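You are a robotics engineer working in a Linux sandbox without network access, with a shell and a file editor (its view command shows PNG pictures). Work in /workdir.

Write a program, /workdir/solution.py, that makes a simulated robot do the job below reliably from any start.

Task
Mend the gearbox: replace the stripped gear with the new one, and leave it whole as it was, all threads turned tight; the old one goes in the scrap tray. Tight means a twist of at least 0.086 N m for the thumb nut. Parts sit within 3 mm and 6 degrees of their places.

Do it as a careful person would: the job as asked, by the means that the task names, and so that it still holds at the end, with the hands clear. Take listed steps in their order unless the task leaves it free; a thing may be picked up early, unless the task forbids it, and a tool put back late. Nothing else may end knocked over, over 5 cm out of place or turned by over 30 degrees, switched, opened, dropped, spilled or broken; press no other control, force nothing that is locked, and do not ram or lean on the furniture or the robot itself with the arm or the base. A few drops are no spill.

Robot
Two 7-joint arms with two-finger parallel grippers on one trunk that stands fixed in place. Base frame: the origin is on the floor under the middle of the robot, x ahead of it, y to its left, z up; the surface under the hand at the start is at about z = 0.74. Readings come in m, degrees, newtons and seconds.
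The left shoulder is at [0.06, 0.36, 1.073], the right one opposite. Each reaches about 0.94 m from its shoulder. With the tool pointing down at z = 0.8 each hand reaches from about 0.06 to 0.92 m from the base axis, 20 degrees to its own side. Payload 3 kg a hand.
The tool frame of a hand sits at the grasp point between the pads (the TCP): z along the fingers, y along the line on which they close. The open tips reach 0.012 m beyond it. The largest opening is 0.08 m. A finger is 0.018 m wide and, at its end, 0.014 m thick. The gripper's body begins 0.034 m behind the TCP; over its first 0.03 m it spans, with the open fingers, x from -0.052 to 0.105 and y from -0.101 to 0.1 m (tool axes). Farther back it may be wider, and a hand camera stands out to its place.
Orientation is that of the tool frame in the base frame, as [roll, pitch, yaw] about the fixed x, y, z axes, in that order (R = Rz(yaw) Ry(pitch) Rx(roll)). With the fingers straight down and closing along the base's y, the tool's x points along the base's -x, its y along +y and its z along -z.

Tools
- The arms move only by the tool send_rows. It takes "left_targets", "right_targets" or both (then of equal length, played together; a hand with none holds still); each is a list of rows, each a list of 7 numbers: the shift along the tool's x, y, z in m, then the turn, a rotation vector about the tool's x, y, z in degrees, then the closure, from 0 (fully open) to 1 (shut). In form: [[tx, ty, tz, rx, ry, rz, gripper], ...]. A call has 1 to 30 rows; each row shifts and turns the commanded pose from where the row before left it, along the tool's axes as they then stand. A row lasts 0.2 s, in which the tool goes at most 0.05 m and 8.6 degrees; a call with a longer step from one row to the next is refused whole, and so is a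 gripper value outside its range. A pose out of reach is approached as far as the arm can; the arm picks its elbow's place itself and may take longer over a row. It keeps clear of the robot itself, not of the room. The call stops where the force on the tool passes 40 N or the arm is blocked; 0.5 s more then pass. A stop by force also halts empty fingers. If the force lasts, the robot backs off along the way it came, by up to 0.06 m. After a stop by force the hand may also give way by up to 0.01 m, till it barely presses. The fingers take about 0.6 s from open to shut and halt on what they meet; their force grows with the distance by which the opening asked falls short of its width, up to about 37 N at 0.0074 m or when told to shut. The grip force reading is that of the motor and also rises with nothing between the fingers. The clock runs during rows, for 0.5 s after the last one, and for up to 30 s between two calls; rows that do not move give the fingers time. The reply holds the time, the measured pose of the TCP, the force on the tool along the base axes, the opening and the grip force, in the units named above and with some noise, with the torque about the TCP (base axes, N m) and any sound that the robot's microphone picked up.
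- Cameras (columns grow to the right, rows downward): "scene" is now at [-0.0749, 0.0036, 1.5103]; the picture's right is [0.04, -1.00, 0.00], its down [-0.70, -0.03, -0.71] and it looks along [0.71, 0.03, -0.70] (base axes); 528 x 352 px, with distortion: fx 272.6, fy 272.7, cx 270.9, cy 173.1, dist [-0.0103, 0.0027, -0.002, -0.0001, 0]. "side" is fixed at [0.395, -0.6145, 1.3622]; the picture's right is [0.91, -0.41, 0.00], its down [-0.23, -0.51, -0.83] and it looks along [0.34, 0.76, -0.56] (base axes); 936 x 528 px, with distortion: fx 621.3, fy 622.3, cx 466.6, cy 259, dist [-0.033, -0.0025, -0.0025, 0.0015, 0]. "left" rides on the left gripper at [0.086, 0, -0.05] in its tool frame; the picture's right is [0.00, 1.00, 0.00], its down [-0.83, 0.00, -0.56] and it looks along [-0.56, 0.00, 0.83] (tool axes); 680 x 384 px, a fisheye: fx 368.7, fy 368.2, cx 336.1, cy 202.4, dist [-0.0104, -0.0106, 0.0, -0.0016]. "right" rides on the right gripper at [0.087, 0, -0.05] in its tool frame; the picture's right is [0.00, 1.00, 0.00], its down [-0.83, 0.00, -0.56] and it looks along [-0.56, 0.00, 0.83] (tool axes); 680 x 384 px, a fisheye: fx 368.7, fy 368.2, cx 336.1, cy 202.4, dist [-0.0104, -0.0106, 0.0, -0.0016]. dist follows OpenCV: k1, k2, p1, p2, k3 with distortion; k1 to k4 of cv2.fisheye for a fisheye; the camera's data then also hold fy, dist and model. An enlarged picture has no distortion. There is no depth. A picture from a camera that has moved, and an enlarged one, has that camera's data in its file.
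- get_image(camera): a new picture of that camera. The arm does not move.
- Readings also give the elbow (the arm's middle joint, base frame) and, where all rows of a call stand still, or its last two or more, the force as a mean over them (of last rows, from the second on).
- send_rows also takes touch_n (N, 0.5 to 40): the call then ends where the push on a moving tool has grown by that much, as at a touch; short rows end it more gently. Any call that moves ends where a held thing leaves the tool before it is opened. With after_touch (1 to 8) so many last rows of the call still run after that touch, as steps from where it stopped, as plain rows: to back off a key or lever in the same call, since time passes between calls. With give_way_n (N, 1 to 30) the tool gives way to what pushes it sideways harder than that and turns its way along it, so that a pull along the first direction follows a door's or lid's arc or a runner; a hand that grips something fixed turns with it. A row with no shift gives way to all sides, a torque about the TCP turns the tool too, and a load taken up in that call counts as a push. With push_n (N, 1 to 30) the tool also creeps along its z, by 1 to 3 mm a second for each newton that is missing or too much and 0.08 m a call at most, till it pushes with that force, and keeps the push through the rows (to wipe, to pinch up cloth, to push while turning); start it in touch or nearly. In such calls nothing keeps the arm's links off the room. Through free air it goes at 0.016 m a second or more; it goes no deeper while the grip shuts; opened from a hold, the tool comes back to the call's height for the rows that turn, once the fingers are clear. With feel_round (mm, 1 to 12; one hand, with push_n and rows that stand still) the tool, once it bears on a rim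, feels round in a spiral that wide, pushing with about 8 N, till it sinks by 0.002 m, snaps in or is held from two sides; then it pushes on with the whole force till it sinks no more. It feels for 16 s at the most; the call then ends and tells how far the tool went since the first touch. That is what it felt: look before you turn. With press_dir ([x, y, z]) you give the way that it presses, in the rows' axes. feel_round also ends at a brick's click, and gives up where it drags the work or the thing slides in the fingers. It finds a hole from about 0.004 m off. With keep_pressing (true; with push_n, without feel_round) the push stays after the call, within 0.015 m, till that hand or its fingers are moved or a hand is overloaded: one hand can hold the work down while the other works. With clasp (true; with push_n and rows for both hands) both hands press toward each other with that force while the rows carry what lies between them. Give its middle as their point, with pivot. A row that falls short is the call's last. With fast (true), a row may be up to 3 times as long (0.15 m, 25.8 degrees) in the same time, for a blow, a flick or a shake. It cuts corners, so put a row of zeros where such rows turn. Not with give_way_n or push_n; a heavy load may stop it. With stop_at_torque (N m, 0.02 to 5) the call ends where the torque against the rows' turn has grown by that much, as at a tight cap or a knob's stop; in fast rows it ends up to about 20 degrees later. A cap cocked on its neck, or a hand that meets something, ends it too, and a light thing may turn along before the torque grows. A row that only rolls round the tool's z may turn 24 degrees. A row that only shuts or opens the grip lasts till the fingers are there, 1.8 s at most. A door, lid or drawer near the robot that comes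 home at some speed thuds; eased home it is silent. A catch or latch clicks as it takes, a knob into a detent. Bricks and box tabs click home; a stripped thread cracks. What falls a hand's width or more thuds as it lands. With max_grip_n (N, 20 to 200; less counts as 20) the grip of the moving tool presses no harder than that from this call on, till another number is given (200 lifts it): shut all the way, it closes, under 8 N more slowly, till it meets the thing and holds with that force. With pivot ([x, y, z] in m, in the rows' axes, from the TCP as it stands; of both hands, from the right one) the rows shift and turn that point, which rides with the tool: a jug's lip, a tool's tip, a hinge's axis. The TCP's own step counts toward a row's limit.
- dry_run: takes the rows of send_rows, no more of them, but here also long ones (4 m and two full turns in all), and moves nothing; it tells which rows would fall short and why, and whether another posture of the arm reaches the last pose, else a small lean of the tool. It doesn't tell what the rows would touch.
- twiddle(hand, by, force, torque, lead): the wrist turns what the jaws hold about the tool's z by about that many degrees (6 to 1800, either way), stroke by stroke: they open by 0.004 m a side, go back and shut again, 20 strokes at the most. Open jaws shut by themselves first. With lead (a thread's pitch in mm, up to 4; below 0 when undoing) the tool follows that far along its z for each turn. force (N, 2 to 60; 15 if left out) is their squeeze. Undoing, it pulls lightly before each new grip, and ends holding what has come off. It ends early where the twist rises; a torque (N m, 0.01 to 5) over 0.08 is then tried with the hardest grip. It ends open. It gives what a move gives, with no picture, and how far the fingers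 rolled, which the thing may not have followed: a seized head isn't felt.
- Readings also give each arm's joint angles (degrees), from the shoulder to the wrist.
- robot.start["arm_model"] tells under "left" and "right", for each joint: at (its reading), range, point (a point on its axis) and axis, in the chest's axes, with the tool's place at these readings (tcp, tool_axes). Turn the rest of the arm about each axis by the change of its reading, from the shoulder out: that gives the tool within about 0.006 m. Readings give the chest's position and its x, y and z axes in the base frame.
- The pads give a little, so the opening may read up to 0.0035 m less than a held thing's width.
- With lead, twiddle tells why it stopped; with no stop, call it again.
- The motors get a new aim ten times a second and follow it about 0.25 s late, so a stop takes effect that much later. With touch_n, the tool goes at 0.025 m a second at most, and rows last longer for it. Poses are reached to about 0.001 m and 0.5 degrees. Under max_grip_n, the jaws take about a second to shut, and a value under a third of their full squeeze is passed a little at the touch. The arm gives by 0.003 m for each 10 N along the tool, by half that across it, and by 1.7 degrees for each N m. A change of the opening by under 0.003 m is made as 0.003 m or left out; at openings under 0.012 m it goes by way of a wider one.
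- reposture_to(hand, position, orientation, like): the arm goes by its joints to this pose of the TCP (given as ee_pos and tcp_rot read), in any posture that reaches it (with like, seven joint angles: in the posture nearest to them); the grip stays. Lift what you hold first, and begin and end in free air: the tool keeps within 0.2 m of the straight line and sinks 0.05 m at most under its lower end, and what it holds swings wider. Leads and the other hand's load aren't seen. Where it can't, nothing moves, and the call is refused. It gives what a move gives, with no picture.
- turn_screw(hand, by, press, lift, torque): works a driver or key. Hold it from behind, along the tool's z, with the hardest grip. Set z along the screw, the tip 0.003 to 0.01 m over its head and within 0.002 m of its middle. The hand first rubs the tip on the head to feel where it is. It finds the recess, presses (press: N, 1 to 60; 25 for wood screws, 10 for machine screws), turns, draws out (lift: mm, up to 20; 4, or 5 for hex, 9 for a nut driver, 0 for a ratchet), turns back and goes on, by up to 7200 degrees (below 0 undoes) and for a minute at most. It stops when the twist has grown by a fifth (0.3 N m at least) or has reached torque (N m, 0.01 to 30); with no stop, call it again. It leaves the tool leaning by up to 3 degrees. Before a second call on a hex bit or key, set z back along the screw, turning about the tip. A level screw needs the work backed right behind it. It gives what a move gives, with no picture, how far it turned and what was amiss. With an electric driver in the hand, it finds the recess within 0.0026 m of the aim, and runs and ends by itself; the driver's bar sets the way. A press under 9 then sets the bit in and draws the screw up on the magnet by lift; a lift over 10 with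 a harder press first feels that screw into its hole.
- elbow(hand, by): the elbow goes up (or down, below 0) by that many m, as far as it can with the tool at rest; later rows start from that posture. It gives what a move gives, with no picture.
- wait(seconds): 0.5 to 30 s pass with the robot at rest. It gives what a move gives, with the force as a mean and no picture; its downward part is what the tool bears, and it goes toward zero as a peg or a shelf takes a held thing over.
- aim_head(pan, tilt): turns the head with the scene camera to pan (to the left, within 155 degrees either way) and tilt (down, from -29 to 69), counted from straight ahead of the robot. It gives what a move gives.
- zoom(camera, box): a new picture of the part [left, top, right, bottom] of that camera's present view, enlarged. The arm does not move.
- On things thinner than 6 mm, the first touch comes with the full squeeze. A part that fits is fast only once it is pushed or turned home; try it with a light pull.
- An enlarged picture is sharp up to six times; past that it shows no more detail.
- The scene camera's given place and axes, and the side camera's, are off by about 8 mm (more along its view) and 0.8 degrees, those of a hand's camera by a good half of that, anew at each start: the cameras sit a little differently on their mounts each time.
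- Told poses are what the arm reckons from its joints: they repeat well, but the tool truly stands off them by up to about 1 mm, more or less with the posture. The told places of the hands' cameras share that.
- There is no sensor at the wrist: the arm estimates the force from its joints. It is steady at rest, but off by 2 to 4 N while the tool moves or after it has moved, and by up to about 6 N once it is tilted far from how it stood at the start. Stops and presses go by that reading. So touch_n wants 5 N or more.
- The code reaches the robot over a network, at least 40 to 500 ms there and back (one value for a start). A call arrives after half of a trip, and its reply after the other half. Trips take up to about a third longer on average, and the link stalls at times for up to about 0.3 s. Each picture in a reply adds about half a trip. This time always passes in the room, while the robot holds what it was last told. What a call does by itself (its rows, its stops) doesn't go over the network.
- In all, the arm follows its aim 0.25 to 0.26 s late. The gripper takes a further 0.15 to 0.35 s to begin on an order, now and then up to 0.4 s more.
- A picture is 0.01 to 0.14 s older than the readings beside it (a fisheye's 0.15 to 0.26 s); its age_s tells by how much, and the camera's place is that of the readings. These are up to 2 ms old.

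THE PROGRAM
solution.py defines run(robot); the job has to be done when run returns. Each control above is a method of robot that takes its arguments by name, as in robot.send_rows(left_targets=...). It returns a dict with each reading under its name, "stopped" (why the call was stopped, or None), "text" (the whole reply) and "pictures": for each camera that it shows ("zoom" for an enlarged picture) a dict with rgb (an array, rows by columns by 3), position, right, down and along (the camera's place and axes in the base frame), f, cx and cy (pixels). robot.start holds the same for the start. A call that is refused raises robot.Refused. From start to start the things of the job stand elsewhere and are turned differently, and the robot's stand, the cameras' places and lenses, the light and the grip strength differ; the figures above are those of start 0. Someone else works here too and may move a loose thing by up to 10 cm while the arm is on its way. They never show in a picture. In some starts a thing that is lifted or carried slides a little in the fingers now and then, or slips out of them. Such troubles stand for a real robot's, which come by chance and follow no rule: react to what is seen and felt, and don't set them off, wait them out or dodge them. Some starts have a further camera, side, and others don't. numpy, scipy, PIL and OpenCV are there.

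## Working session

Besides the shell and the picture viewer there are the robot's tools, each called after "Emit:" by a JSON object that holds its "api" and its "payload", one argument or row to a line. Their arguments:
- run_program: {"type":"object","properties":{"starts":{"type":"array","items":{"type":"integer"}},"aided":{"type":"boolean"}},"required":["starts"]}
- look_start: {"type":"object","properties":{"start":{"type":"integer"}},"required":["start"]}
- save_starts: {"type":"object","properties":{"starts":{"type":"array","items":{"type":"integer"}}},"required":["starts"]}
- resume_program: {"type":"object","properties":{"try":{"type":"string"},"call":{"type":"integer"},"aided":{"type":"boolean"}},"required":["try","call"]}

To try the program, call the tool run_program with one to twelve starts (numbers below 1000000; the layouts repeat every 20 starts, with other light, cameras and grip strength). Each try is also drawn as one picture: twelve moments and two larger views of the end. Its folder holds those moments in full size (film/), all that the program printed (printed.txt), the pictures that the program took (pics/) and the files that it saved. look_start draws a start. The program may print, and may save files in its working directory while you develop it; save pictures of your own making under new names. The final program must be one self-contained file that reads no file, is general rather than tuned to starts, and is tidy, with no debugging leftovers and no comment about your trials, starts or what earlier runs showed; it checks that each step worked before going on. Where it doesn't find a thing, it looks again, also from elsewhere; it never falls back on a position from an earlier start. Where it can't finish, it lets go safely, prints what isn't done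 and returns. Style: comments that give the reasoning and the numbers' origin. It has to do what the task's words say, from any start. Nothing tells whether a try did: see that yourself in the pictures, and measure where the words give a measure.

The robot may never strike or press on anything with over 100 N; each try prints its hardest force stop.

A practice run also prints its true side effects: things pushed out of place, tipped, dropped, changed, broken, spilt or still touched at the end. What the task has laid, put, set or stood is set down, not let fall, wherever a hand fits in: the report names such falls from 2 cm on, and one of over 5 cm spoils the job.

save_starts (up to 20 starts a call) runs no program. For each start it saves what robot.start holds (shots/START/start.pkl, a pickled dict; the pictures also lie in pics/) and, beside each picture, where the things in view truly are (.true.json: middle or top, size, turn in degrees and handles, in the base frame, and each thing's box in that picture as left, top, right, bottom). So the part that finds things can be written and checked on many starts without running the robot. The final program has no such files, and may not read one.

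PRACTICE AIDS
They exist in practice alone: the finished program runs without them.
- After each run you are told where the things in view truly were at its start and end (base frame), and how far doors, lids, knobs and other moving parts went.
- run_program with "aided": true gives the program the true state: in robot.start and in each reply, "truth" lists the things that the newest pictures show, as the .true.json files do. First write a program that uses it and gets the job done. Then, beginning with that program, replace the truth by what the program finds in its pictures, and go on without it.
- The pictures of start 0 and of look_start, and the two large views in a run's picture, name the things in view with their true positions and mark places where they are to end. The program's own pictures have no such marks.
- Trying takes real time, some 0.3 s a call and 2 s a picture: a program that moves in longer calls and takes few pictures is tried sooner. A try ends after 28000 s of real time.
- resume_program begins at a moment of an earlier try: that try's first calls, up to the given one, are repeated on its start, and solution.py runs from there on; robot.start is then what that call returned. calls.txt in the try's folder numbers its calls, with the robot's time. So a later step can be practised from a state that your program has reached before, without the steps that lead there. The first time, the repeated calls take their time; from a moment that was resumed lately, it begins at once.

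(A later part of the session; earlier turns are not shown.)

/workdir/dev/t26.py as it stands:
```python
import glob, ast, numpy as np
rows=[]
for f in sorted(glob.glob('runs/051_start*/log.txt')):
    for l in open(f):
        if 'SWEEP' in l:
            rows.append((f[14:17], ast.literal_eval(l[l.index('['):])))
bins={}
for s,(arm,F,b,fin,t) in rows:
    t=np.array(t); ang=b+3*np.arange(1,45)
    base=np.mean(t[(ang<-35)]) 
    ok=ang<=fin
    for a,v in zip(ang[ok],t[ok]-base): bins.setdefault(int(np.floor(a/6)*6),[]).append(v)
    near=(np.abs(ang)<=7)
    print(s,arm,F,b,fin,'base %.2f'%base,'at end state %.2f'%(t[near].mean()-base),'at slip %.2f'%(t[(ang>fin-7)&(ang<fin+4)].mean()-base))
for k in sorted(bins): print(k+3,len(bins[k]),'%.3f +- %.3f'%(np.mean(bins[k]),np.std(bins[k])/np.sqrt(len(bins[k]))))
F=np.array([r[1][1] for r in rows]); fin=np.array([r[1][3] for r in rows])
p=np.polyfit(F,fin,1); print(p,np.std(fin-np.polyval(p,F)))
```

```bash
cd /workdir && sed -i 's/051_start/052_start/' dev/t26.py && python dev/t26.py
```

```text
421 right 36.8 -91.0 11.0 base 0.04 at end state 0.19 at slip 0.24
421 right 37.3 -62.0 14.0 base 0.10 at end state 0.20 at slip 0.20
423 left 39.2 -97.0 15.0 base -0.05 at end state 0.20 at slip 0.40
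423 left 38.9 -67.0 21.0 base -0.07 at end state 0.18 at slip 0.33
426 left 33.2 -69.0 8.0 base 0.11 at end state 0.24 at slip 0.32
426 left 32.9 -67.0 9.0 base 0.05 at end state 0.17 at slip 0.40
427 left 36.8 -99.0 9.0 base 0.03 at end state 0.19 at slip 0.25
427 left 37.3 -93.0 9.0 base 0.04 at end state 0.13 at slip 0.29
428 right 39.7 -70.0 22.0 base 0.20 at end state 0.21 at slip 0.29
428 right 40.4 -78.0 21.0 base 0.20 at end state 0.27 at slip 0.40
429 left 28.8 -83.0 4.0 base -0.12 at end state 0.25 at slip 0.26
429 left 29.1 -65.0 5.0 base -0.10 at end state 0.20 at slip 0.21
432 left 36.0 -59.0 14.0 base 0.10 at end state 0.18 at slip 0.23
432 left 36.4 -91.0 14.0 base 0.03 at end state 0.08 at slip 0.20
433 left 37.6 -71.0 11.0 base 0.16 at end state 0.13 at slip 0.21
433 left 37.4 -69.0 11.0 base 0.15 at end state 0.15 at slip 0.23
434 left 44.2 -90.0 21.0 base 0.06 at end state 0.23 at slip 0.37
434 left 44.2 -96.0 22.0 base 0.09 at end state 0.14 at slip 0.43
435 left 36.9 -64.0 10.0 base -0.01 at end state 0.21 at slip 0.25
435 left 36.9 -97.0 13.0 base -0.13 at end state 0.19 at slip 0.33
436 left 31.0 -90.0 11.0 base 0.02 at end state 0.08 at slip 0.18
436 left 31.1 -88.0 12.0 base 0.06 at end state 0.19 at slip 0.30
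438 left 36.3 -63.0 12.0 base 0.02 at end state 0.12 at slip 0.21
438 right 35.8 -68.0 13.0 base -0.24 at end state 0.26 at slip 0.32
-93 7 0.020 +- 0.013
-87 17 -0.026 +- 0.016
-81 21 0.024 +- 0.016
-75 23 -0.034 +- 0.014
-69 26 -0.014 +- 0.013
-63 40 0.011 +- 0.010
-57 47 -0.024 +- 0.009
-51 48 -0.002 +- 0.009
-45 48 0.018 +- 0.010
-39 48 0.007 +- 0.010
-33 48 0.025 +- 0.012
-27 48 0.051 +- 0.012
-21 48 0.076 +- 0.011
-15 48 0.089 +- 0.013
-9 48 0.110 +- 0.010
-3 48 0.146 +- 0.013
3 48 0.216 +- 0.013
9 41 0.248 +- 0.015
15 16 0.291 +- 0.029
21 8 0.346 +- 0.024
[  1.06313311 -25.72462344] 2.8897427758014134
```

```bash
cd /workdir && cp -r src src_v7 && ./mk.sh && cp solution.py /tmp/final_v7.py && wc -l solution.py && cat src/b_vision.py
```

```text
1542 solution.py


# Seeing


class View:
    """An enlarged picture, hence one without distortion, and where its camera stood."""

    def __init__(self, picture, correction):
        self.rgb = np.asarray(picture["rgb"], np.float32)
        self.eye = np.asarray(picture["position"], float) + correction
        self.focal = picture["f"]
        lens = [[self.focal, 0, picture["cx"]], [0, self.focal, picture["cy"]], [0, 0, 1]]
        self.matrix = lens @ np.array([picture["right"], picture["down"], picture["along"]])
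        # Most of what is pale in any picture is the grey table: it gives the colour cast.
        hsv = cv2.cvtColor(self.rgb, cv2.COLOR_RGB2HSV)
        pale = (hsv[..., 1] < 0.3) & (hsv[..., 2] > 50)
        self.grey = np.median(self.rgb[pale], 0) if pale.any() else np.full(3, 128, np.float32)

    def project(self, points):
        image = (points - self.eye) @ self.matrix.T
        return image[..., :2] / image[..., 2:]

    def sample(self, image, points):
        """The image's values at a grid of points of the room; 0 outside the picture."""
        return cv2.remap(image, self.project(points).astype(np.float32), None, cv2.INTER_LINEAR)


def coloured(balanced, colour):
    hue, saturation, _ = cv2.split(cv2.cvtColor(balanced, cv2.COLOR_RGB2HSV))
    hue = (hue + 60) % 360 - 60
    first, last, least, most = COLOURS[colour]
    return (hue >= first) & (hue <= last) & (saturation >= least) & (saturation <= most)


class Survey:
    """A wide view, redrawn as a map of the level plane at height z."""

    CELL = 0.002

    def __init__(self, view, z):
        x, y = np.meshgrid(np.arange(0.26, 1.0, self.CELL), np.arange(-0.7, 0.7, self.CELL))
        self.places = np.dstack([x, y, np.full_like(x, z)])
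        blurred = cv2.GaussianBlur(view.rgb, (0, 0), 0.7)
        self.rgb = view.sample(blurred, self.places) / view.grey
        self.light = self.rgb.mean(2)
        # The bare table is the largest even, grey patch. Its mottling and soft shadows change
        # the brightness by under 2 % a cell, the outline of a thing by far more.
        slope = ndimage.gaussian_gradient_magnitude(np.log(self.light + 0.2), 1)
        even = (slope < 0.022) & (self.light > 0.3) & coloured(self.rgb, "grey")
        patches, _ = ndimage.label(ndimage.binary_opening(even, iterations=2))
        self.bare = patches == 1 + np.bincount(patches.ravel(), minlength=2)[1:].argmax()

    def mask(self, colour):
        mask = coloured(self.rgb, colour) & (self.light > 0.05) & ~self.bare
        if colour in ("white", "dark"):
            # These differ from the table around them in brightness alone.
            around = (ndimage.gaussian_filter(self.light * self.bare, 12)
                      / (ndimage.gaussian_filter(1.0 * self.bare, 12) + 1e-9))
            mask &= self.light > 1.06 * around if colour == "white" else self.light < 0.75 * around
        return mask

    def blobs(self, colour, least, most):
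        """Middles of the patches of that colour and area, each with the share of table round it."""
        patches, count = ndimage.label(ndimage.binary_fill_holes(self.mask(colour)))
        areas = np.bincount(patches.ravel(), minlength=count + 1) * self.CELL ** 2
        found = []
        for label in np.flatnonzero((areas > least) & (areas < most)):
            middle = self.places[patches == label].mean(0)
            gap = distance(self.places, middle) - math.sqrt(areas[label] / math.pi)
            found.append((middle, self.bare[(gap > 0.012) & (gap < 0.024)].mean()))
        return found

    def nuts_on_cover(self):
        """Two red spots a studs' span apart with blue between them, or None."""
        spots = [middle for middle, _ in self.blobs("red", 0.0001, 0.001)]
        blue = self.places[self.mask("blue")]
        for index, a in enumerate(spots):
            for b in spots[:index]:
                if abs(distance(a, b) - 2 * STUD_SPAN) < 0.012 and len(blue) and all(
                        distance(blue, a + share * (b - a)).min() < 0.004
                        for share in np.linspace(0.2, 0.8, 7)):
                    return a, b
        return None

    def tray(self):
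        """The middle of the yellow tray (0.1 square, so 0.01 m2), or None."""
        found = self.blobs("yellow", 0.008, 0.015)
        return max(found, key=lambda blob: blob[1])[0] if found else None

    def leaflet(self, box):
        """The foot of the leaflet behind the gearbox: the longest line at which the table ends."""
        ends = self.places[:, :-1][self.bare[:, :-1] & ~self.bare[:, 1:]] - box
        ends = ends[(ends[:, 0] > 0.05) & (np.abs(ends[:, 1]) < 0.25), :2]
        _, heading, gap = max(((np.abs(ends @ unit(heading) - gap) < 0.004).sum(), heading, gap)
                              for heading in range(-30, 31) for gap in np.arange(0.1, 0.4, 0.002))
        gap += 0.008    # the blur makes the even patch end that much short of any outline
        return Pose(box + gap * turned(heading)[:, 0], turned(heading))

    def candidates(self, kind):
        """Where a part of this kind may lie on the table, with the share of table round it."""
        area = 4 * np.prod(kind.hull.max(0)[:2]) * (1 if kind is COVER else math.pi / 4)
        found = self.blobs(kind.colour, 0.4 * area, 3 * area)
        if kind.colour in ("white", "dark"):    # in bright light, only its outline sets it off
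            found += [(middle, clear - 0.3) for middle, clear in self.blobs("grey", 0.4 * area, 3 * area)
                      if all(distance(middle, other) > 0.02 for other, _ in found)]
        return [blob for blob in found if blob[1] > 0.2]


class Closeup(View):
    """A view from a hand's camera, some 0.2 m away, prepared for fitting outlines."""

    def __init__(self, picture, hand_axes, camera_error):
        super().__init__(picture, 0 if camera_error is None else hand_axes @ camera_error)
        self.hand_axes = hand_axes
        # How far off the picture's scale may be: the camera's told distance can err by 0.02.
        self.slack = 0.12 if camera_error is None else 0.04
        self.mm = self.focal / 220
        # Each pixel gets its edge's direction, as a doubled angle so that dark-to-light and
        # light-to-dark count alike, and how jagged it is, which marks teeth. Both run from 0 at
        # the picture's grain (the median) to 1; the logarithm makes shadows matter little.
        image = cv2.GaussianBlur(np.log(self.rgb + 25), (0, 0), max(0.22 * self.mm, 1))
        dy, dx = np.gradient(image, axis=(0, 1))
        tensor = np.dstack([part.sum(2) for part in (dy * dy - dx * dx, -2 * dx * dy, dx * dx + dy * dy)])
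        near, wide = (cv2.GaussianBlur(tensor, (0, 0), size * self.mm) for size in (0.22, 0.66))
        grain = 6 * np.median(near[..., 2]) + 0.00005
        jagged = wide[..., 2] - np.hypot(wide[..., 0], wide[..., 1])
        self.sharp = np.dstack([near[..., :2] / (near[..., 2:] + grain),
                                jagged / (jagged + grain + 0.2 * wide[..., 2])])
        self.soft = cv2.GaussianBlur(self.sharp, (0, 0), 0.55 * self.mm)

    def mask(self, kind):
        return coloured(cv2.GaussianBlur(self.rgb, (0, 0), 2) / self.grey, kind.colour)

    def share_of(self, kind):
        """For each pixel, the share of the kind's colour within about the part's radius."""
        size = round(1400 * min(kind.radius, 0.035) * self.mm)
        return cv2.blur(self.mask(kind).astype(np.float32), (size, size))

    def agreement(self, image, edges, axes, middles):
        """For each place of the part's middle: how well the picture bears out its edges, up to 1."""
        points, lines = edges[0] @ axes.T, edges[1] @ axes.T
        placed = middles.mean(0) + points
        run = self.project(placed + 0.001 * lines) - self.project(placed)
        angle, plain = 2 * np.arctan2(run[:, 1], run[:, 0]), lines.any(1)
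        wanted = np.column_stack([plain * np.cos(angle), plain * np.sin(angle), ~plain]).ravel()
        bases = ((middles - self.eye) @ self.matrix.T).astype(np.float32)
        steps = (points @ self.matrix.T).astype(np.float32)
        scores = []
        for some in np.array_split(bases, len(bases) // 500 + 1):
            u, v, w = (some[:, None, i] + steps[:, i] for i in range(3))
            scores.append(cv2.remap(image, u / w, v / w, cv2.INTER_LINEAR).reshape(len(some), -1) @ wanted)
        return np.concatenate(scores) / len(points)


def part_edges(kind, eye):
    """Points and directions (none for teeth) of the edges that the eye sees, in the part's axes."""
    foot, stretch = -kind.height / 2, [*kind.stretch, 0]
    if kind is COVER:   # the holes tell its top from its open side
        edges = [ring(kind.bore, [side * STUD_SPAN, 0, -foot], 24) for side in (-1, 1)]
    else:
        edges = [ring(kind.bore, [0, 0, z], 36) for z in (foot, -foot)]
    for low, high, radius, toothed in kind.drums:
        for z in (low, high):
            points, directions = outline(radius, foot + z, kind.stretch)
            edges.append((points, directions * (not toothed)))
        if not toothed and high - low > 0.003:
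            for side in (-90, 90):
                flank = raised(unit(bearing(eye) + side), 0)
                flank = radius * flank + np.sign(flank) * stretch + foot * UP
                edges.append(line(flank + (low + 0.001) * UP, flank + (high - 0.001) * UP, 7))
    points, directions = (np.vstack(part) for part in zip(*edges))
    # Leave out what is seen end on, and what is hidden: its line of sight enters the part.
    sights = (eye - points) / np.linalg.norm(eye - points, axis=1, keepdims=True)
    shown = np.abs((directions * sights).sum(1)) < 0.95
    rays = points[:, None] + np.arange(0.0005, 0.045, 0.001)[:, None] * sights[:, None]
    spread, level = distance(rays, np.clip(rays, np.negative(stretch), stretch)), rays[..., 2] - foot
    for low, high, radius, _ in kind.drums:
        shown &= ~((spread < radius - 0.0002) & (level > low) & (level < high)).any(1)
    return points[shown], directions[shown]


def refine(views, kind, pose, tumbled):
    """Polish a pose; its tilt is free only if the part may have tumbled, its height in two views."""
    edges = [part_edges(kind, (view.eye - pose.middle) @ pose.axes) for view in views]
    turn, slack = 0.1 / kind.radius, views[0].slack
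    # First steps in place, turn and scale.
    steps = np.array([0.001, 0.001, 0.001 * (len(views) > 1),
                      turn * tumbled, turn * tumbled, turn * (kind is COVER), 0.015])
    steps = np.diag(steps)[steps > 0]

    def cost(values, sharp):
        change = values @ steps
        axes = pose.axes @ spun(change[3:6]) * (1 + np.clip(change[6], -slack, slack))
        return -np.mean([view.agreement(view.sharp if sharp else view.soft, edge, axes,
                                        pose.middle + change[None, :3])
                         for view, edge in zip(views, edges)])

    values = np.zeros(len(steps))
    for sharp, size in ((False, 1.0), (True, 0.3)):
        simplex = np.vstack([values, values + size * np.eye(len(steps))])
        best = minimize(cost, values, (sharp,), "Nelder-Mead",
                        options={"initial_simplex": simplex, "xatol": 0.03, "fatol": 0.002})
        values = best.x
    change, count = values @ steps, np.mean([len(points) for points, _ in edges])
    # Edges placed at random on a part agree by about 0.3.
    return Pose(pose.middle + change[:3], pose.axes @ spun(change[3:6]), -best.fun, (-best.fun - 0.3) * count,
                1 + np.clip(change[6], -slack, slack))


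def search(views, kind, xy, floors, taken, attitudes):
    """For each attitude and floor, the vacant place near xy that the views bear out best; best first."""
    offsets = np.arange(-SPAN, SPAN, 0.001 if len(attitudes) < 3 else 0.0015)
    grid = np.dstack(np.meshgrid(xy[0] + offsets, xy[1] + offsets))
    shares = [view.share_of(kind) for view in views]
    found = []
    for axes in attitudes:
        edges = [part_edges(kind, (view.eye - raised(xy, np.mean(floors))) @ axes) for view in views]
        for floor in floors:
            middles = np.dstack([grid, np.full(grid.shape[:2], floor + kind.depth(axes))])
            likely = [view.sample(share, middles) > 0.25 for view, share in zip(views, shares)]
            middles = middles[np.all(likely, 0)]
            middles = middles[vacant(middles, taken)]
            if len(middles):
                scores = np.mean([view.agreement(view.soft, edge, axes, middles)
                                  for view, edge in zip(views, edges)], 0)
                found.append(Pose(middles[scores.argmax()], axes, scores.max()))
    return sorted(found, key=lambda pose: -pose.score)


def silhouettes(views, start):
    """Poses of the cover whose outline matches the largest blue patch of each view; best first."""
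    directions = ring(1, 0, 24)[0][:, :2].T
    extents = []
    for view in views:
        patches, _ = ndimage.label(ndimage.binary_opening(view.mask(COVER), iterations=2))
        pixels = np.argwhere(patches == 1 + np.bincount(patches.ravel(), minlength=2)[1:].argmax())[:, ::-1]
        if len(pixels) < 500 * view.mm ** 2:
            return []
        outer = pixels[(pixels @ directions).argmax(0)]
        cut = ((outer < 4) | (outer > np.array(patches.shape[::-1]) - 5)).any(1)    # by the picture's edge
        extents.append(((pixels @ directions).max(0), cut))

    def misfit(values, axes):
        hull = start + values[:3] / 1000 + COVER.hull @ (axes @ spun(values[3:])).T
        misses = []
        for view, (extent, cut) in zip(views, extents):
            miss = ((view.project(hull) @ directions).max(0) - extent) / view.mm
            misses.append(np.where(cut, np.minimum(miss, 0), miss))
        return np.concatenate(misses)

    found = []
    for heading, tilt, roll in product(range(0, 180, 45), (-50, 0, 50), (0, 60, 120)):
        axes = turned(heading, tilt) @ spun([roll, 0, 0])
        best = least_squares(misfit, np.zeros(6), args=(axes,), loss="soft_l1", max_nfev=25)
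        found.append(Pose(start + best.x[:3] / 1000, axes @ spun(best.x[3:]), -best.cost))
    return sorted(found, key=lambda pose: -pose.score)


def best_of(views, kind, poses, taken, tumbled):
    """Refine the poses and take the best. A nut's or the cover's outline is the same either way up."""
    poses += [pose.flipped() for pose in poses[:3] if kind in (NUT, COVER)]
    poses = [refine(views, kind, pose, tumbled) for pose in poses]
    return max((pose for pose in poses if vacant(pose.middle, taken)),
               key=lambda pose: pose.weight, default=Pose(None))


def fit_standing(view, kind, xy, floor, taken):
    """The pose of a part that stands on the floor."""
    attitudes = [turned(heading) for heading in range(0, 180 if kind is COVER else 1, 4)]
    return best_of([view], kind, search([view], kind, xy, [floor], taken, attitudes)[:2], taken, False)


def fit_tumbled(views, kind, xy, floors, taken):
    """The pose of a part that may lie any way up."""
    if kind is COVER:
        return best_of(views, kind, silhouettes(views, raised(xy, np.mean(floors)))[:3], [], True)
    # 18 degrees apart, which is near enough for refine() to close the rest.
    attitudes = [turned(heading, tilt) for tilt in range(0, 181, 18) for heading in np.linspace(
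        0, 360, max(1, round(20 * math.sin(math.radians(tilt)))), endpoint=False)]
    return best_of(views, kind, search(views, kind, xy, floors, taken, attitudes)[:8], taken, True)


def crossing(views, places):
    """Where the lines of sight to these places pass nearest to each other, and how near."""
    a, b = (place - view.eye for view, place in zip(views, places))
    along = np.linalg.lstsq(np.column_stack([a, -b]), views[1].eye - views[0].eye, rcond=None)[0]
    a, b = views[0].eye + along[0] * a, views[1].eye + along[1] * b
    return (a + b) / 2, math.dist(a, b)
```

```bash
cd /workdir && grep -n -i -E "truth|trial|\bstart [0-9]|run [0-9]|debug|open\(|pickle|import os|TODO|earlier|practice" solution.py | grep -v "arm.open\|self.open\|def open"; python -m pyflakes solution.py 2>&1 | head; awk 'length>112' solution.py | wc -l
```

```text
python3.13: No module named pyflakes
0
```

Emit:
{"api": "run_program", "payload": {
  "starts": [500,501,502,503,504,505,506,507,508,509,510,511]
}}

```text
start 500: the program ran to its end; ended at 867 s after 316 calls; force stops 0; side effects: none; picture: runs/053_start500/film.png
truly, at the start (base frame, m): new gear middle [0.648, 0.153, 0.754], turned 41.0 degrees; gearbox cover middle [0.692, 0.004, 0.829], turned -90.0 degrees; thumb nut middle [0.692, 0.057, 0.852], turned -90.0 degrees; thumb nut middle [0.692, -0.049, 0.852], turned -90.0 degrees; scrap tray top [0.644, -0.179, 0.744], turned 100.0 degrees; spot lamp middle [0.592, 0.49, 0.765], turned -90.0 degrees; model jerry can middle [0.659, 0.494, 0.772], turned -90.0 degrees; scrap tray middle [0.644, -0.179, 0.751], turned -80.0 degrees; spot lamp middle [0.592, 0.54, 0.765], turned -90.0 degrees; inner ring middle [0.68, -0.306, 0.753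], turned -90.0 degrees; model jerry can middle [0.659, 0.562, 0.772], turned -90.0 degrees; cooler lid middle [0.737, 0.515, 0.755], turned -90.0 degrees; spot lamp middle [0.592, 0.59, 0.765], turned -90.0 degrees; rear rim half middle [0.68, -0.399, 0.773], turned -90.0 degrees; model fire extinguisher middle [0.819, 0.525, 0.772], turned -90.0 degrees
truly, at the end (base frame, m): new gear middle [0.692, 0.013, 0.819], turned 30.0 degrees; gearbox cover middle [0.692, 0.004, 0.829], turned -90.0 degrees; thumb nut middle [0.692, 0.057, 0.852], turned -57.0 degrees; thumb nut middle [0.692, -0.049, 0.852], turned -42.0 degrees; stripped gear middle [0.645, -0.179, 0.758], turned -90.0 degrees; scrap tray top [0.644, -0.179, 0.744], turned 100.0 degrees; spot lamp middle [0.592, 0.59, 0.765], turned -90.0 degrees; spot lamp middle [0.592, 0.54, 0.765], turned -90.0 degrees
The gearbox is mended.

start 501: the program ran to its end; ended at 886 s after 327 calls; force stops 0; side effects: none; picture: runs/053_start501/film.png
truly, at the start (base frame, m): new gear middle [0.526, 0.13, 0.754], turned 110.0 degrees; gearbox cover middle [0.592, -0.096, 0.829], turned -90.0 degrees; thumb nut middle [0.592, -0.043, 0.852], turned -90.0 degrees; thumb nut middle [0.592, -0.149, 0.852], turned -90.0 degrees; scrap tray top [0.627, -0.258, 0.744], turned 92.0 degrees; inner ring middle [0.58, -0.406, 0.753], turned -90.0 degrees; rear rim half middle [0.58, -0.499, 0.773], turned -90.0 degrees; crawler tyre middle [0.71, -0.451, 0.76], turned -90.0 degrees; scrap tray middle [0.627, -0.258, 0.751], turned -88.0 degrees; front rim half middle [0.71, -0.591, 0.75], turned -90.0 degrees; model jerry can middle [0.559, 0.394, 0.772], turned -90.0 degrees; spot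 lamp middle [0.492, 0.39, 0.765], turned -90.0 degrees
truly, at the end (base frame, m): new gear middle [0.592, -0.087, 0.819], turned 94.0 degrees; gearbox cover middle [0.593, -0.096, 0.829], turned -90.0 degrees; thumb nut middle [0.592, -0.043, 0.852], turned -2.0 degrees; thumb nut middle [0.592, -0.149, 0.852], turned -12.0 degrees; stripped gear middle [0.627, -0.256, 0.758], turned -90.0 degrees; scrap tray top [0.627, -0.258, 0.744], turned 92.0 degrees; spot lamp middle [0.492, 0.49, 0.765], turned -90.0 degrees; model jerry can middle [0.559, 0.53, 0.772], turned -90.0 degrees; spot lamp middle [0.492, 0.44, 0.765], turned -90.0 degrees; model jerry can middle [0.559, 0.462, 0.772], turned -90.0 degrees; spot lamp middle [0.492, 0.39, 0.765], turned -90.0 degrees
The gearbox is mended.

start 502: the program ran to its end; ended at 844 s after 343 calls; force stops 0; side effects: none; picture: runs/053_start502/film.png
truly, at the start (base frame, m): new gear middle [0.628, 0.126, 0.754], turned 131.0 degrees; gearbox cover middle [0.592, -0.046, 0.829], turned -90.0 degrees; thumb nut middle [0.592, 0.007, 0.852], turned -90.0 degrees; thumb nut middle [0.592, -0.099, 0.852], turned -90.0 degrees; scrap tray top [0.598, -0.222, 0.744], turned 74.0 degrees; inner ring middle [0.58, -0.356, 0.753], turned -90.0 degrees; scrap tray middle [0.598, -0.222, 0.751], turned -106.0 degrees; model jerry can middle [0.559, 0.444, 0.772], turned -90.0 degrees; spot lamp middle [0.492, 0.44, 0.765], turned -90.0 degrees; rear rim half middle [0.58, -0.449, 0.773], turned -90.0 degrees; crawler tyre middle [0.71, -0.401, 0.76], turned -90.0 degrees; cooler lid middle [0.637, 0.465, 0.755], turned -90.0 degrees; spot lamp middle [0.492, 0.49, 0.765], turned -90.0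 degrees
truly, at the end (base frame, m): new gear middle [0.592, -0.037, 0.819], turned 121.0 degrees; gearbox cover middle [0.592, -0.045, 0.829], turned -90.0 degrees; thumb nut middle [0.592, 0.007, 0.852], turned -6.0 degrees; thumb nut middle [0.592, -0.099, 0.852], turned 3.0 degrees; stripped gear middle [0.596, -0.221, 0.758], turned -90.0 degrees; scrap tray top [0.598, -0.222, 0.744], turned 74.0 degrees; spot lamp middle [0.492, 0.54, 0.765], turned -90.0 degrees; spot lamp middle [0.492, 0.49, 0.765], turned -90.0 degrees; model jerry can middle [0.559, 0.58, 0.772], turned -90.0 degrees; spot lamp middle [0.492, 0.44, 0.765], turned -90.0 degrees; model jerry can middle [0.559, 0.512, 0.772], turned -90.0 degrees
Setback: the output gear has slipped out of the fingers.
Setback: the fingers did not get the cover free.
The gearbox is mended.

start 503: the program ran to its end; ended at 843 s after 331 calls; force stops 0; side effects: none; picture: runs/053_start503/film.png
truly, at the start (base frame, m): new gear middle [0.465, 0.129, 0.754], turned 35.0 degrees; gearbox cover middle [0.592, 0.004, 0.829], turned -90.0 degrees; thumb nut middle [0.592, 0.057, 0.852], turned -90.0 degrees; thumb nut middle [0.592, -0.049, 0.852], turned -90.0 degrees; scrap tray top [0.592, -0.185, 0.744], turned 17.0 degrees; inner ring middle [0.58, -0.306, 0.753], turned -90.0 degrees; scrap tray middle [0.592, -0.185, 0.751], turned -163.0 degrees; rear rim half middle [0.58, -0.399, 0.773], turned -90.0 degrees; crawler tyre middle [0.71, -0.351, 0.76], turned -90.0 degrees; model jerry can middle [0.559, 0.494, 0.772], turned -90.0 degrees; spot lamp middle [0.492, 0.49, 0.765], turned -90.0 degrees; spot lamp middle [0.492, 0.54, 0.765], turned -90.0 degrees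; front rim half middle [0.71, -0.491, 0.75], turned -90.0 degrees; cooler lid middle [0.637, 0.515, 0.755], turned -90.0 degrees; model jerry can middle [0.559, 0.562, 0.772], turned -90.0 degrees
truly, at the end (base frame, m): new gear middle [0.592, 0.013, 0.819], turned 38.0 degrees; gearbox cover middle [0.591, 0.003, 0.829], turned -90.0 degrees; thumb nut middle [0.592, 0.057, 0.852], turned -31.0 degrees; thumb nut middle [0.592, -0.049, 0.852], turned -12.0 degrees; stripped gear middle [0.592, -0.187, 0.758], turned -90.0 degrees; scrap tray top [0.592, -0.185, 0.744], turned 17.0 degrees; spot lamp middle [0.492, 0.59, 0.765], turned -90.0 degrees; spot lamp middle [0.492, 0.54, 0.765], turned -90.0 degrees; spot lamp middle [0.492, 0.49, 0.765], turned -90.0 degrees; model jerry can middle [0.559, 0.63, 0.772], turned -90.0 degrees; model jerry can middle [0.559, 0.562, 0.772], turned -90.0 degrees; model jerry can middle [0.559, 0.494, 0.772], turned -90.0 degrees
Setback: the thumb nut has slipped out of the fingers.
The gearbox is mended.

start 504: the program ran to its end; ended at 832 s after 350 calls; force stops 0; side effects: none; picture: runs/053_start504/film.png
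truly, at the start (base frame, m): new gear middle [0.689, 0.104, 0.754], turned -144.0 degrees; gearbox cover middle [0.592, 0.054, 0.829], turned -90.0 degrees; thumb nut middle [0.592, 0.107, 0.852], turned -90.0 degrees; thumb nut middle [0.592, 0.001, 0.852], turned -90.0 degrees; scrap tray top [0.622, -0.145, 0.744], turned -27.0 degrees; inner ring middle [0.58, -0.256, 0.753], turned -90.0 degrees; crawler tyre middle [0.71, -0.301, 0.76], turned -90.0 degrees; rear rim half middle [0.58, -0.349, 0.773], turned -90.0 degrees; scrap tray middle [0.622, -0.145, 0.751], turned 153.0 degrees; front rim half middle [0.71, -0.441, 0.75], turned -90.0 degrees; bead ring middle [0.704, -0.541, 0.744], turned -90.0 degrees; wheel leaflet middle [0.931, -0.471, 0.873], turned -90.0 degrees; model jerry can middle [0.559, 0.544, 0.772], turned -90.0 degrees; gearbox leaflet middle [0.878, 0.013, 0.873], turned -103.0 degrees; spot lamp middle [0.492, 0.54, 0.765], turned -90.0 degrees
truly, at the end (base frame, m): new gear middle [0.592, 0.063, 0.819], turned -107.0 degrees; gearbox cover middle [0.592, 0.055, 0.829], turned -90.0 degrees; thumb nut middle [0.592, 0.107, 0.852], turned -61.0 degrees; thumb nut middle [0.592, 0.001, 0.852], turned -41.0 degrees; stripped gear middle [0.623, -0.147, 0.758], turned -90.0 degrees; scrap tray top [0.622, -0.145, 0.744], turned -27.0 degrees; spot lamp middle [0.492, 0.64, 0.765], turned -90.0 degrees; spot lamp middle [0.492, 0.59, 0.765], turned -90.0 degrees; spot lamp middle [0.492, 0.54, 0.765], turned -90.0 degrees; model jerry can middle [0.559, 0.68, 0.772], turned -90.0 degrees; model jerry can middle [0.559, 0.612, 0.772], turned -90.0 degrees; model jerry can middle [0.559, 0.544, 0.772], turned -90.0 degrees
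Setback: the fingers did not get the thumb nut free.
The gearbox is mended.

start 505: the program ran to its end; ended at 851 s after 333 calls; force stops 0; side effects: none; picture: runs/053_start505/film.png
truly, at the start (base frame, m): new gear middle [0.666, 0.059, 0.754], turned 112.0 degrees; gearbox cover middle [0.592, 0.054, 0.829], turned -90.0 degrees; thumb nut middle [0.592, 0.107, 0.852], turned -90.0 degrees; thumb nut middle [0.592, 0.001, 0.852], turned -90.0 degrees; scrap tray top [0.621, -0.103, 0.744], turned 19.0 degrees; scrap tray middle [0.621, -0.103, 0.751], turned -161.0 degrees; inner ring middle [0.58, -0.256, 0.753], turned -90.0 degrees; crawler tyre middle [0.71, -0.301, 0.76], turned -90.0 degrees; spot lamp middle [0.492, 0.54, 0.765], turned -90.0 degrees; model jerry can middle [0.559, 0.544, 0.772], turned -90.0 degrees; rear rim half middle [0.58, -0.349, 0.773], turned -90.0 degrees; spot lamp middle [0.492, 0.59, 0.765], turned -90.0 degrees; gearbox leaflet middle [0.821, 0.142, 0.873], turned -93.0 degrees; cooler lid middle [0.637, 0.565, 0.755], turned -90.0 degrees; model jerry can middle [0.559, 0.612, 0.772], turned -90.0 degrees
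truly, at the end (base frame, m): new gear middle [0.592, 0.063, 0.819], turned 4.0 degrees; gearbox cover middle [0.593, 0.054, 0.829], turned -90.0 degrees; thumb nut middle [0.592, 0.107, 0.852], turned -45.0 degrees; thumb nut middle [0.592, 0.001, 0.852], turned 4.0 degrees; stripped gear middle [0.623, -0.105, 0.758], turned -90.0 degrees; scrap tray top [0.621, -0.103, 0.744], turned 19.0 degrees; spot lamp middle [0.492, 0.64, 0.765], turned -90.0 degrees; spot lamp middle [0.492, 0.59, 0.765], turned -90.0 degrees; spot lamp middle [0.492, 0.54, 0.765], turned -90.0 degrees; model jerry can middle [0.559, 0.68, 0.772], turned -90.0 degrees; model jerry can middle [0.559, 0.612, 0.772], turned -90.0 degrees; model jerry can middle [0.559, 0.544, 0.772], turned -90.0 degrees
The gearbox is mended.

start 506: the program ran to its end; ended at 853 s after 325 calls; force stops 0; side effects: none; picture: runs/053_start506/film.png
truly, at the start (base frame, m): new gear middle [0.672, 0.094, 0.754], turned 15.0 degrees; gearbox cover middle [0.592, 0.004, 0.829], turned -90.0 degrees; thumb nut middle [0.592, 0.057, 0.852], turned -90.0 degrees; thumb nut middle [0.592, -0.049, 0.852], turned -90.0 degrees; scrap tray top [0.646, -0.195, 0.744], turned 64.0 degrees; inner ring middle [0.58, -0.306, 0.753], turned -90.0 degrees; scrap tray middle [0.646, -0.195, 0.751], turned -116.0 degrees; rear rim half middle [0.58, -0.399, 0.773], turned -90.0 degrees; crawler tyre middle [0.71, -0.351, 0.76], turned -90.0 degrees
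truly, at the end (base frame, m): new gear middle [0.592, 0.013, 0.819], turned 23.0 degrees; gearbox cover middle [0.592, 0.005, 0.829], turned -90.0 degrees; thumb nut middle [0.592, 0.057, 0.852], turned -8.0 degrees; thumb nut middle [0.592, -0.049, 0.852], turned 6.0 degrees; stripped gear middle [0.645, -0.193, 0.758], turned -90.0 degrees; scrap tray top [0.646, -0.195, 0.744], turned 64.0 degrees; spot lamp middle [0.492, 0.59, 0.765], turned -90.0 degrees; spot lamp middle [0.492, 0.54, 0.765], turned -90.0 degrees; spot lamp middle [0.492, 0.49, 0.765], turned -90.0 degrees; model jerry can middle [0.559, 0.63, 0.772], turned -90.0 degrees; model jerry can middle [0.559, 0.562, 0.772], turned -90.0 degrees; model jerry can middle [0.559, 0.494, 0.772], turned -90.0 degrees
The gearbox is mended.

start 507: the program ran to its end; ended at 859 s after 324 calls; force stops 0; side effects: none; picture: runs/053_start507/film.png
truly, at the start (base frame, m): new gear middle [0.395, 0.009, 0.754], turned -170.0 degrees; gearbox cover middle [0.592, -0.046, 0.829], turned -90.0 degrees; thumb nut middle [0.592, 0.007, 0.852], turned -90.0 degrees; thumb nut middle [0.592, -0.099, 0.852], turned -90.0 degrees; scrap tray top [0.635, -0.208, 0.744], turned -88.0 degrees; inner ring middle [0.58, -0.356, 0.753], turned -90.0 degrees; scrap tray middle [0.635, -0.208, 0.751], turned 92.0 degrees; rear rim half middle [0.58, -0.449, 0.773], turned -90.0 degrees; crawler tyre middle [0.71, -0.401, 0.76], turned -90.0 degrees
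truly, at the end (base frame, m): new gear middle [0.592, -0.037, 0.819], turned 172.0 degrees; gearbox cover middle [0.593, -0.046, 0.829], turned -90.0 degrees; thumb nut middle [0.592, 0.007, 0.852], turned -7.0 degrees; thumb nut middle [0.592, -0.099, 0.852], turned 8.0 degrees; stripped gear middle [0.635, -0.207, 0.758], turned -90.0 degrees; scrap tray top [0.635, -0.208, 0.744], turned -88.0 degrees; spot lamp middle [0.492, 0.54, 0.765], turned -90.0 degrees; spot lamp middle [0.492, 0.49, 0.765], turned -90.0 degrees; model jerry can middle [0.559, 0.58, 0.772], turned -90.0 degrees; spot lamp middle [0.492, 0.44, 0.765], turned -90.0 degrees; model jerry can middle [0.559, 0.512, 0.772], turned -90.0 degrees
The gearbox is mended.

start 508: the program ran to its end; ended at 879 s after 313 calls; force stops 0; side effects: none; picture: runs/053_start508/film.png
truly, at the start (base frame, m): new gear middle [0.492, -0.124, 0.754], turned -140.0 degrees; gearbox cover middle [0.592, -0.096, 0.829], turned -90.0 degrees; thumb nut middle [0.592, -0.043, 0.852], turned -90.0 degrees; thumb nut middle [0.592, -0.149, 0.852], turned -90.0 degrees; scrap tray top [0.523, -0.27, 0.744], turned 90.0 degrees; inner ring middle [0.58, -0.406, 0.753], turned -90.0 degrees; rear rim half middle [0.58, -0.499, 0.773], turned -90.0 degrees; scrap tray middle [0.523, -0.27, 0.751], turned -90.0 degrees; crawler tyre middle [0.71, -0.451, 0.76], turned -90.0 degrees; front rim half middle [0.71, -0.591, 0.75], turned -90.0 degrees; spot lamp middle [0.492, 0.39, 0.765], turned -90.0 degrees
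truly, at the end (base frame, m): new gear middle [0.592, -0.087, 0.819], turned -94.0 degrees; gearbox cover middle [0.591, -0.097, 0.829], turned -90.0 degrees; thumb nut middle [0.592, -0.043, 0.852], turned -8.0 degrees; thumb nut middle [0.592, -0.149, 0.852], turned -11.0 degrees; stripped gear middle [0.522, -0.268, 0.758], turned -90.0 degrees; scrap tray top [0.523, -0.27, 0.744], turned 90.0 degrees; spot lamp middle [0.492, 0.49, 0.765], turned -90.0 degrees; model jerry can middle [0.559, 0.53, 0.772], turned -90.0 degrees; spot lamp middle [0.492, 0.44, 0.765], turned -90.0 degrees; model jerry can middle [0.559, 0.462, 0.772], turned -90.0 degrees; spot lamp middle [0.492, 0.39, 0.765], turned -90.0 degrees
The gearbox is mended.

start 509: the program ran to its end; ended at 882 s after 327 calls; force stops 0; side effects: none; picture: runs/053_start509/film.png
truly, at the start (base frame, m): new gear middle [0.587, 0.106, 0.754], turned 62.0 degrees; gearbox cover middle [0.742, 0.104, 0.829], turned -90.0 degrees; thumb nut middle [0.742, 0.157, 0.852], turned -90.0 degrees; thumb nut middle [0.742, 0.051, 0.852], turned -90.0 degrees; scrap tray top [0.688, -0.076, 0.744], turned 99.0 degrees; scrap tray middle [0.688, -0.076, 0.751], turned -81.0 degrees; inner ring middle [0.73, -0.206, 0.753], turned -90.0 degrees; rear rim half middle [0.73, -0.299, 0.773], turned -90.0 degrees; crawler tyre middle [0.86, -0.251, 0.76], turned -90.0 degrees
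truly, at the end (base frame, m): new gear middle [0.742, 0.113, 0.819], turned 58.0 degrees; gearbox cover middle [0.743, 0.104, 0.829], turned -90.0 degrees; thumb nut middle [0.742, 0.157, 0.852], turned -44.0 degrees; thumb nut middle [0.742, 0.051, 0.852], turned -27.0 degrees; stripped gear middle [0.689, -0.078, 0.758], turned -89.0 degrees; scrap tray top [0.688, -0.076, 0.744], turned 99.0 degrees
The gearbox is mended.

start 510: the program ran to its end; ended at 829 s after 323 calls; force stops 0; side effects: none; picture: runs/053_start510/film.png
truly, at the start (base frame, m): new gear middle [0.49, 0.147, 0.754], turned -74.0 degrees; gearbox cover middle [0.692, 0.054, 0.829], turned -90.0 degrees; thumb nut middle [0.692, 0.107, 0.852], turned -90.0 degrees; thumb nut middle [0.692, 0.001, 0.852], turned -90.0 degrees; scrap tray top [0.581, -0.057, 0.744], turned 114.0 degrees; inner ring middle [0.68, -0.256, 0.753], turned -90.0 degrees; scrap tray middle [0.581, -0.057, 0.751], turned -66.0 degrees; spot lamp middle [0.592, 0.54, 0.765], turned -90.0 degrees; model jerry can middle [0.659, 0.544, 0.772], turned -90.0 degrees; rear rim half middle [0.68, -0.349, 0.773], turned -90.0 degrees; spot lamp middle [0.592, 0.59, 0.765], turned -90.0 degrees
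truly, at the end (base frame, m): new gear middle [0.692, 0.063, 0.819], turned -78.0 degrees; gearbox cover middle [0.693, 0.054, 0.829], turned -90.0 degrees; thumb nut middle [0.692, 0.107, 0.852], turned -44.0 degrees; thumb nut middle [0.692, 0.001, 0.852], turned -45.0 degrees; stripped gear middle [0.581, -0.057, 0.758], turned -90.0 degrees; scrap tray top [0.581, -0.057, 0.744], turned 114.0 degrees; spot lamp middle [0.592, 0.64, 0.765], turned -90.0 degrees; spot lamp middle [0.592, 0.59, 0.765], turned -90.0 degrees; spot lamp middle [0.592, 0.54, 0.765], turned -90.0 degrees
The gearbox is mended.

start 511: the program ran to its end; ended at 948 s after 316 calls; force stops 0; side effects: none; picture: runs/053_start511/film.png
truly, at the start (base frame, m): new gear middle [0.67, -0.038, 0.754], turned -20.0 degrees; gearbox cover middle [0.692, 0.104, 0.829], turned -90.0 degrees; thumb nut middle [0.692, 0.157, 0.852], turned -90.0 degrees; thumb nut middle [0.692, 0.051, 0.852], turned -90.0 degrees; scrap tray top [0.653, 0.292, 0.744], turned -46.0 degrees; spot lamp middle [0.592, 0.59, 0.765], turned -90.0 degrees; scrap tray middle [0.653, 0.292, 0.751], turned 134.0 degrees; inner ring middle [0.68, -0.206, 0.753], turned -90.0 degrees; model jerry can middle [0.659, 0.594, 0.772], turned -90.0 degrees; spot lamp middle [0.592, 0.64, 0.765], turned -90.0 degrees; rear rim half middle [0.68, -0.299, 0.773], turned -90.0 degrees; model jerry can middle [0.659, 0.662, 0.772], turned -90.0 degrees
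truly, at the end (base frame, m): new gear middle [0.692, 0.113, 0.819], turned -31.0 degrees; gearbox cover middle [0.692, 0.104, 0.829], turned -90.0 degrees; thumb nut middle [0.692, 0.157, 0.852], turned -45.0 degrees; thumb nut middle [0.692, 0.051, 0.852], turned -43.0 degrees; stripped gear middle [0.652, 0.29, 0.758], turned -90.0 degrees; scrap tray top [0.653, 0.292, 0.744], turned -46.0 degrees; spot lamp middle [0.592, 0.64, 0.765], turned -90.0 degrees; spot lamp middle [0.592, 0.69, 0.765], turned -90.0 degrees; spot lamp middle [0.592, 0.59, 0.765], turned -90.0 degrees
Setback: the output gear has slipped out of the fingers.
The gearbox is mended.
```

View /workdir/runs/053_start502/film.png

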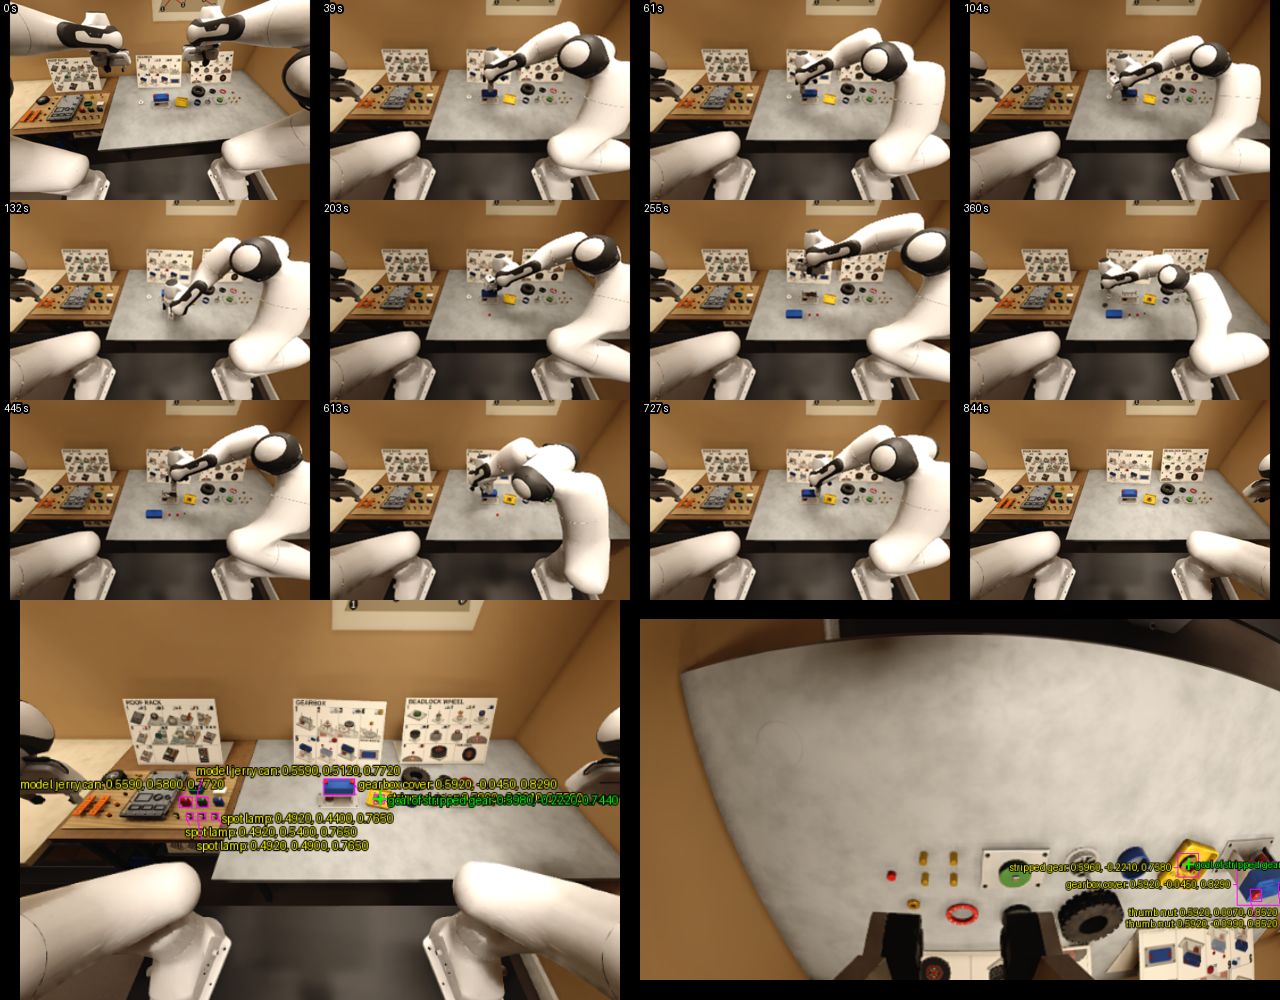

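View /workdir/runs/053_start511/film.png

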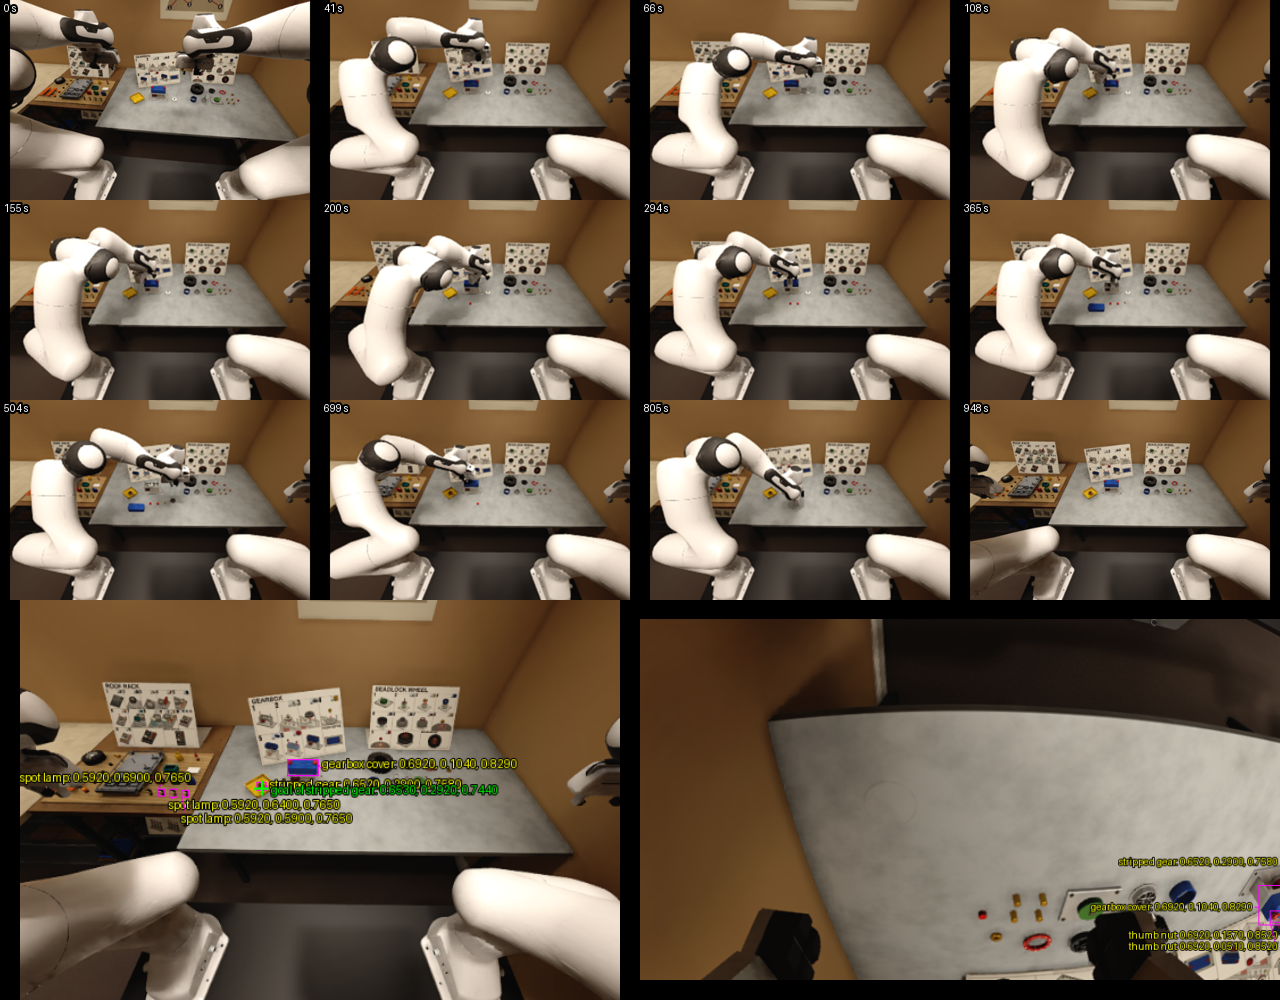

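```bash
cd /workdir; cmp solution.py /tmp/final_v7.py && echo same; ls runs/053_start502
```

```text
same
calls.txt
film
film.png
pics
printed.txt
solution.py
```

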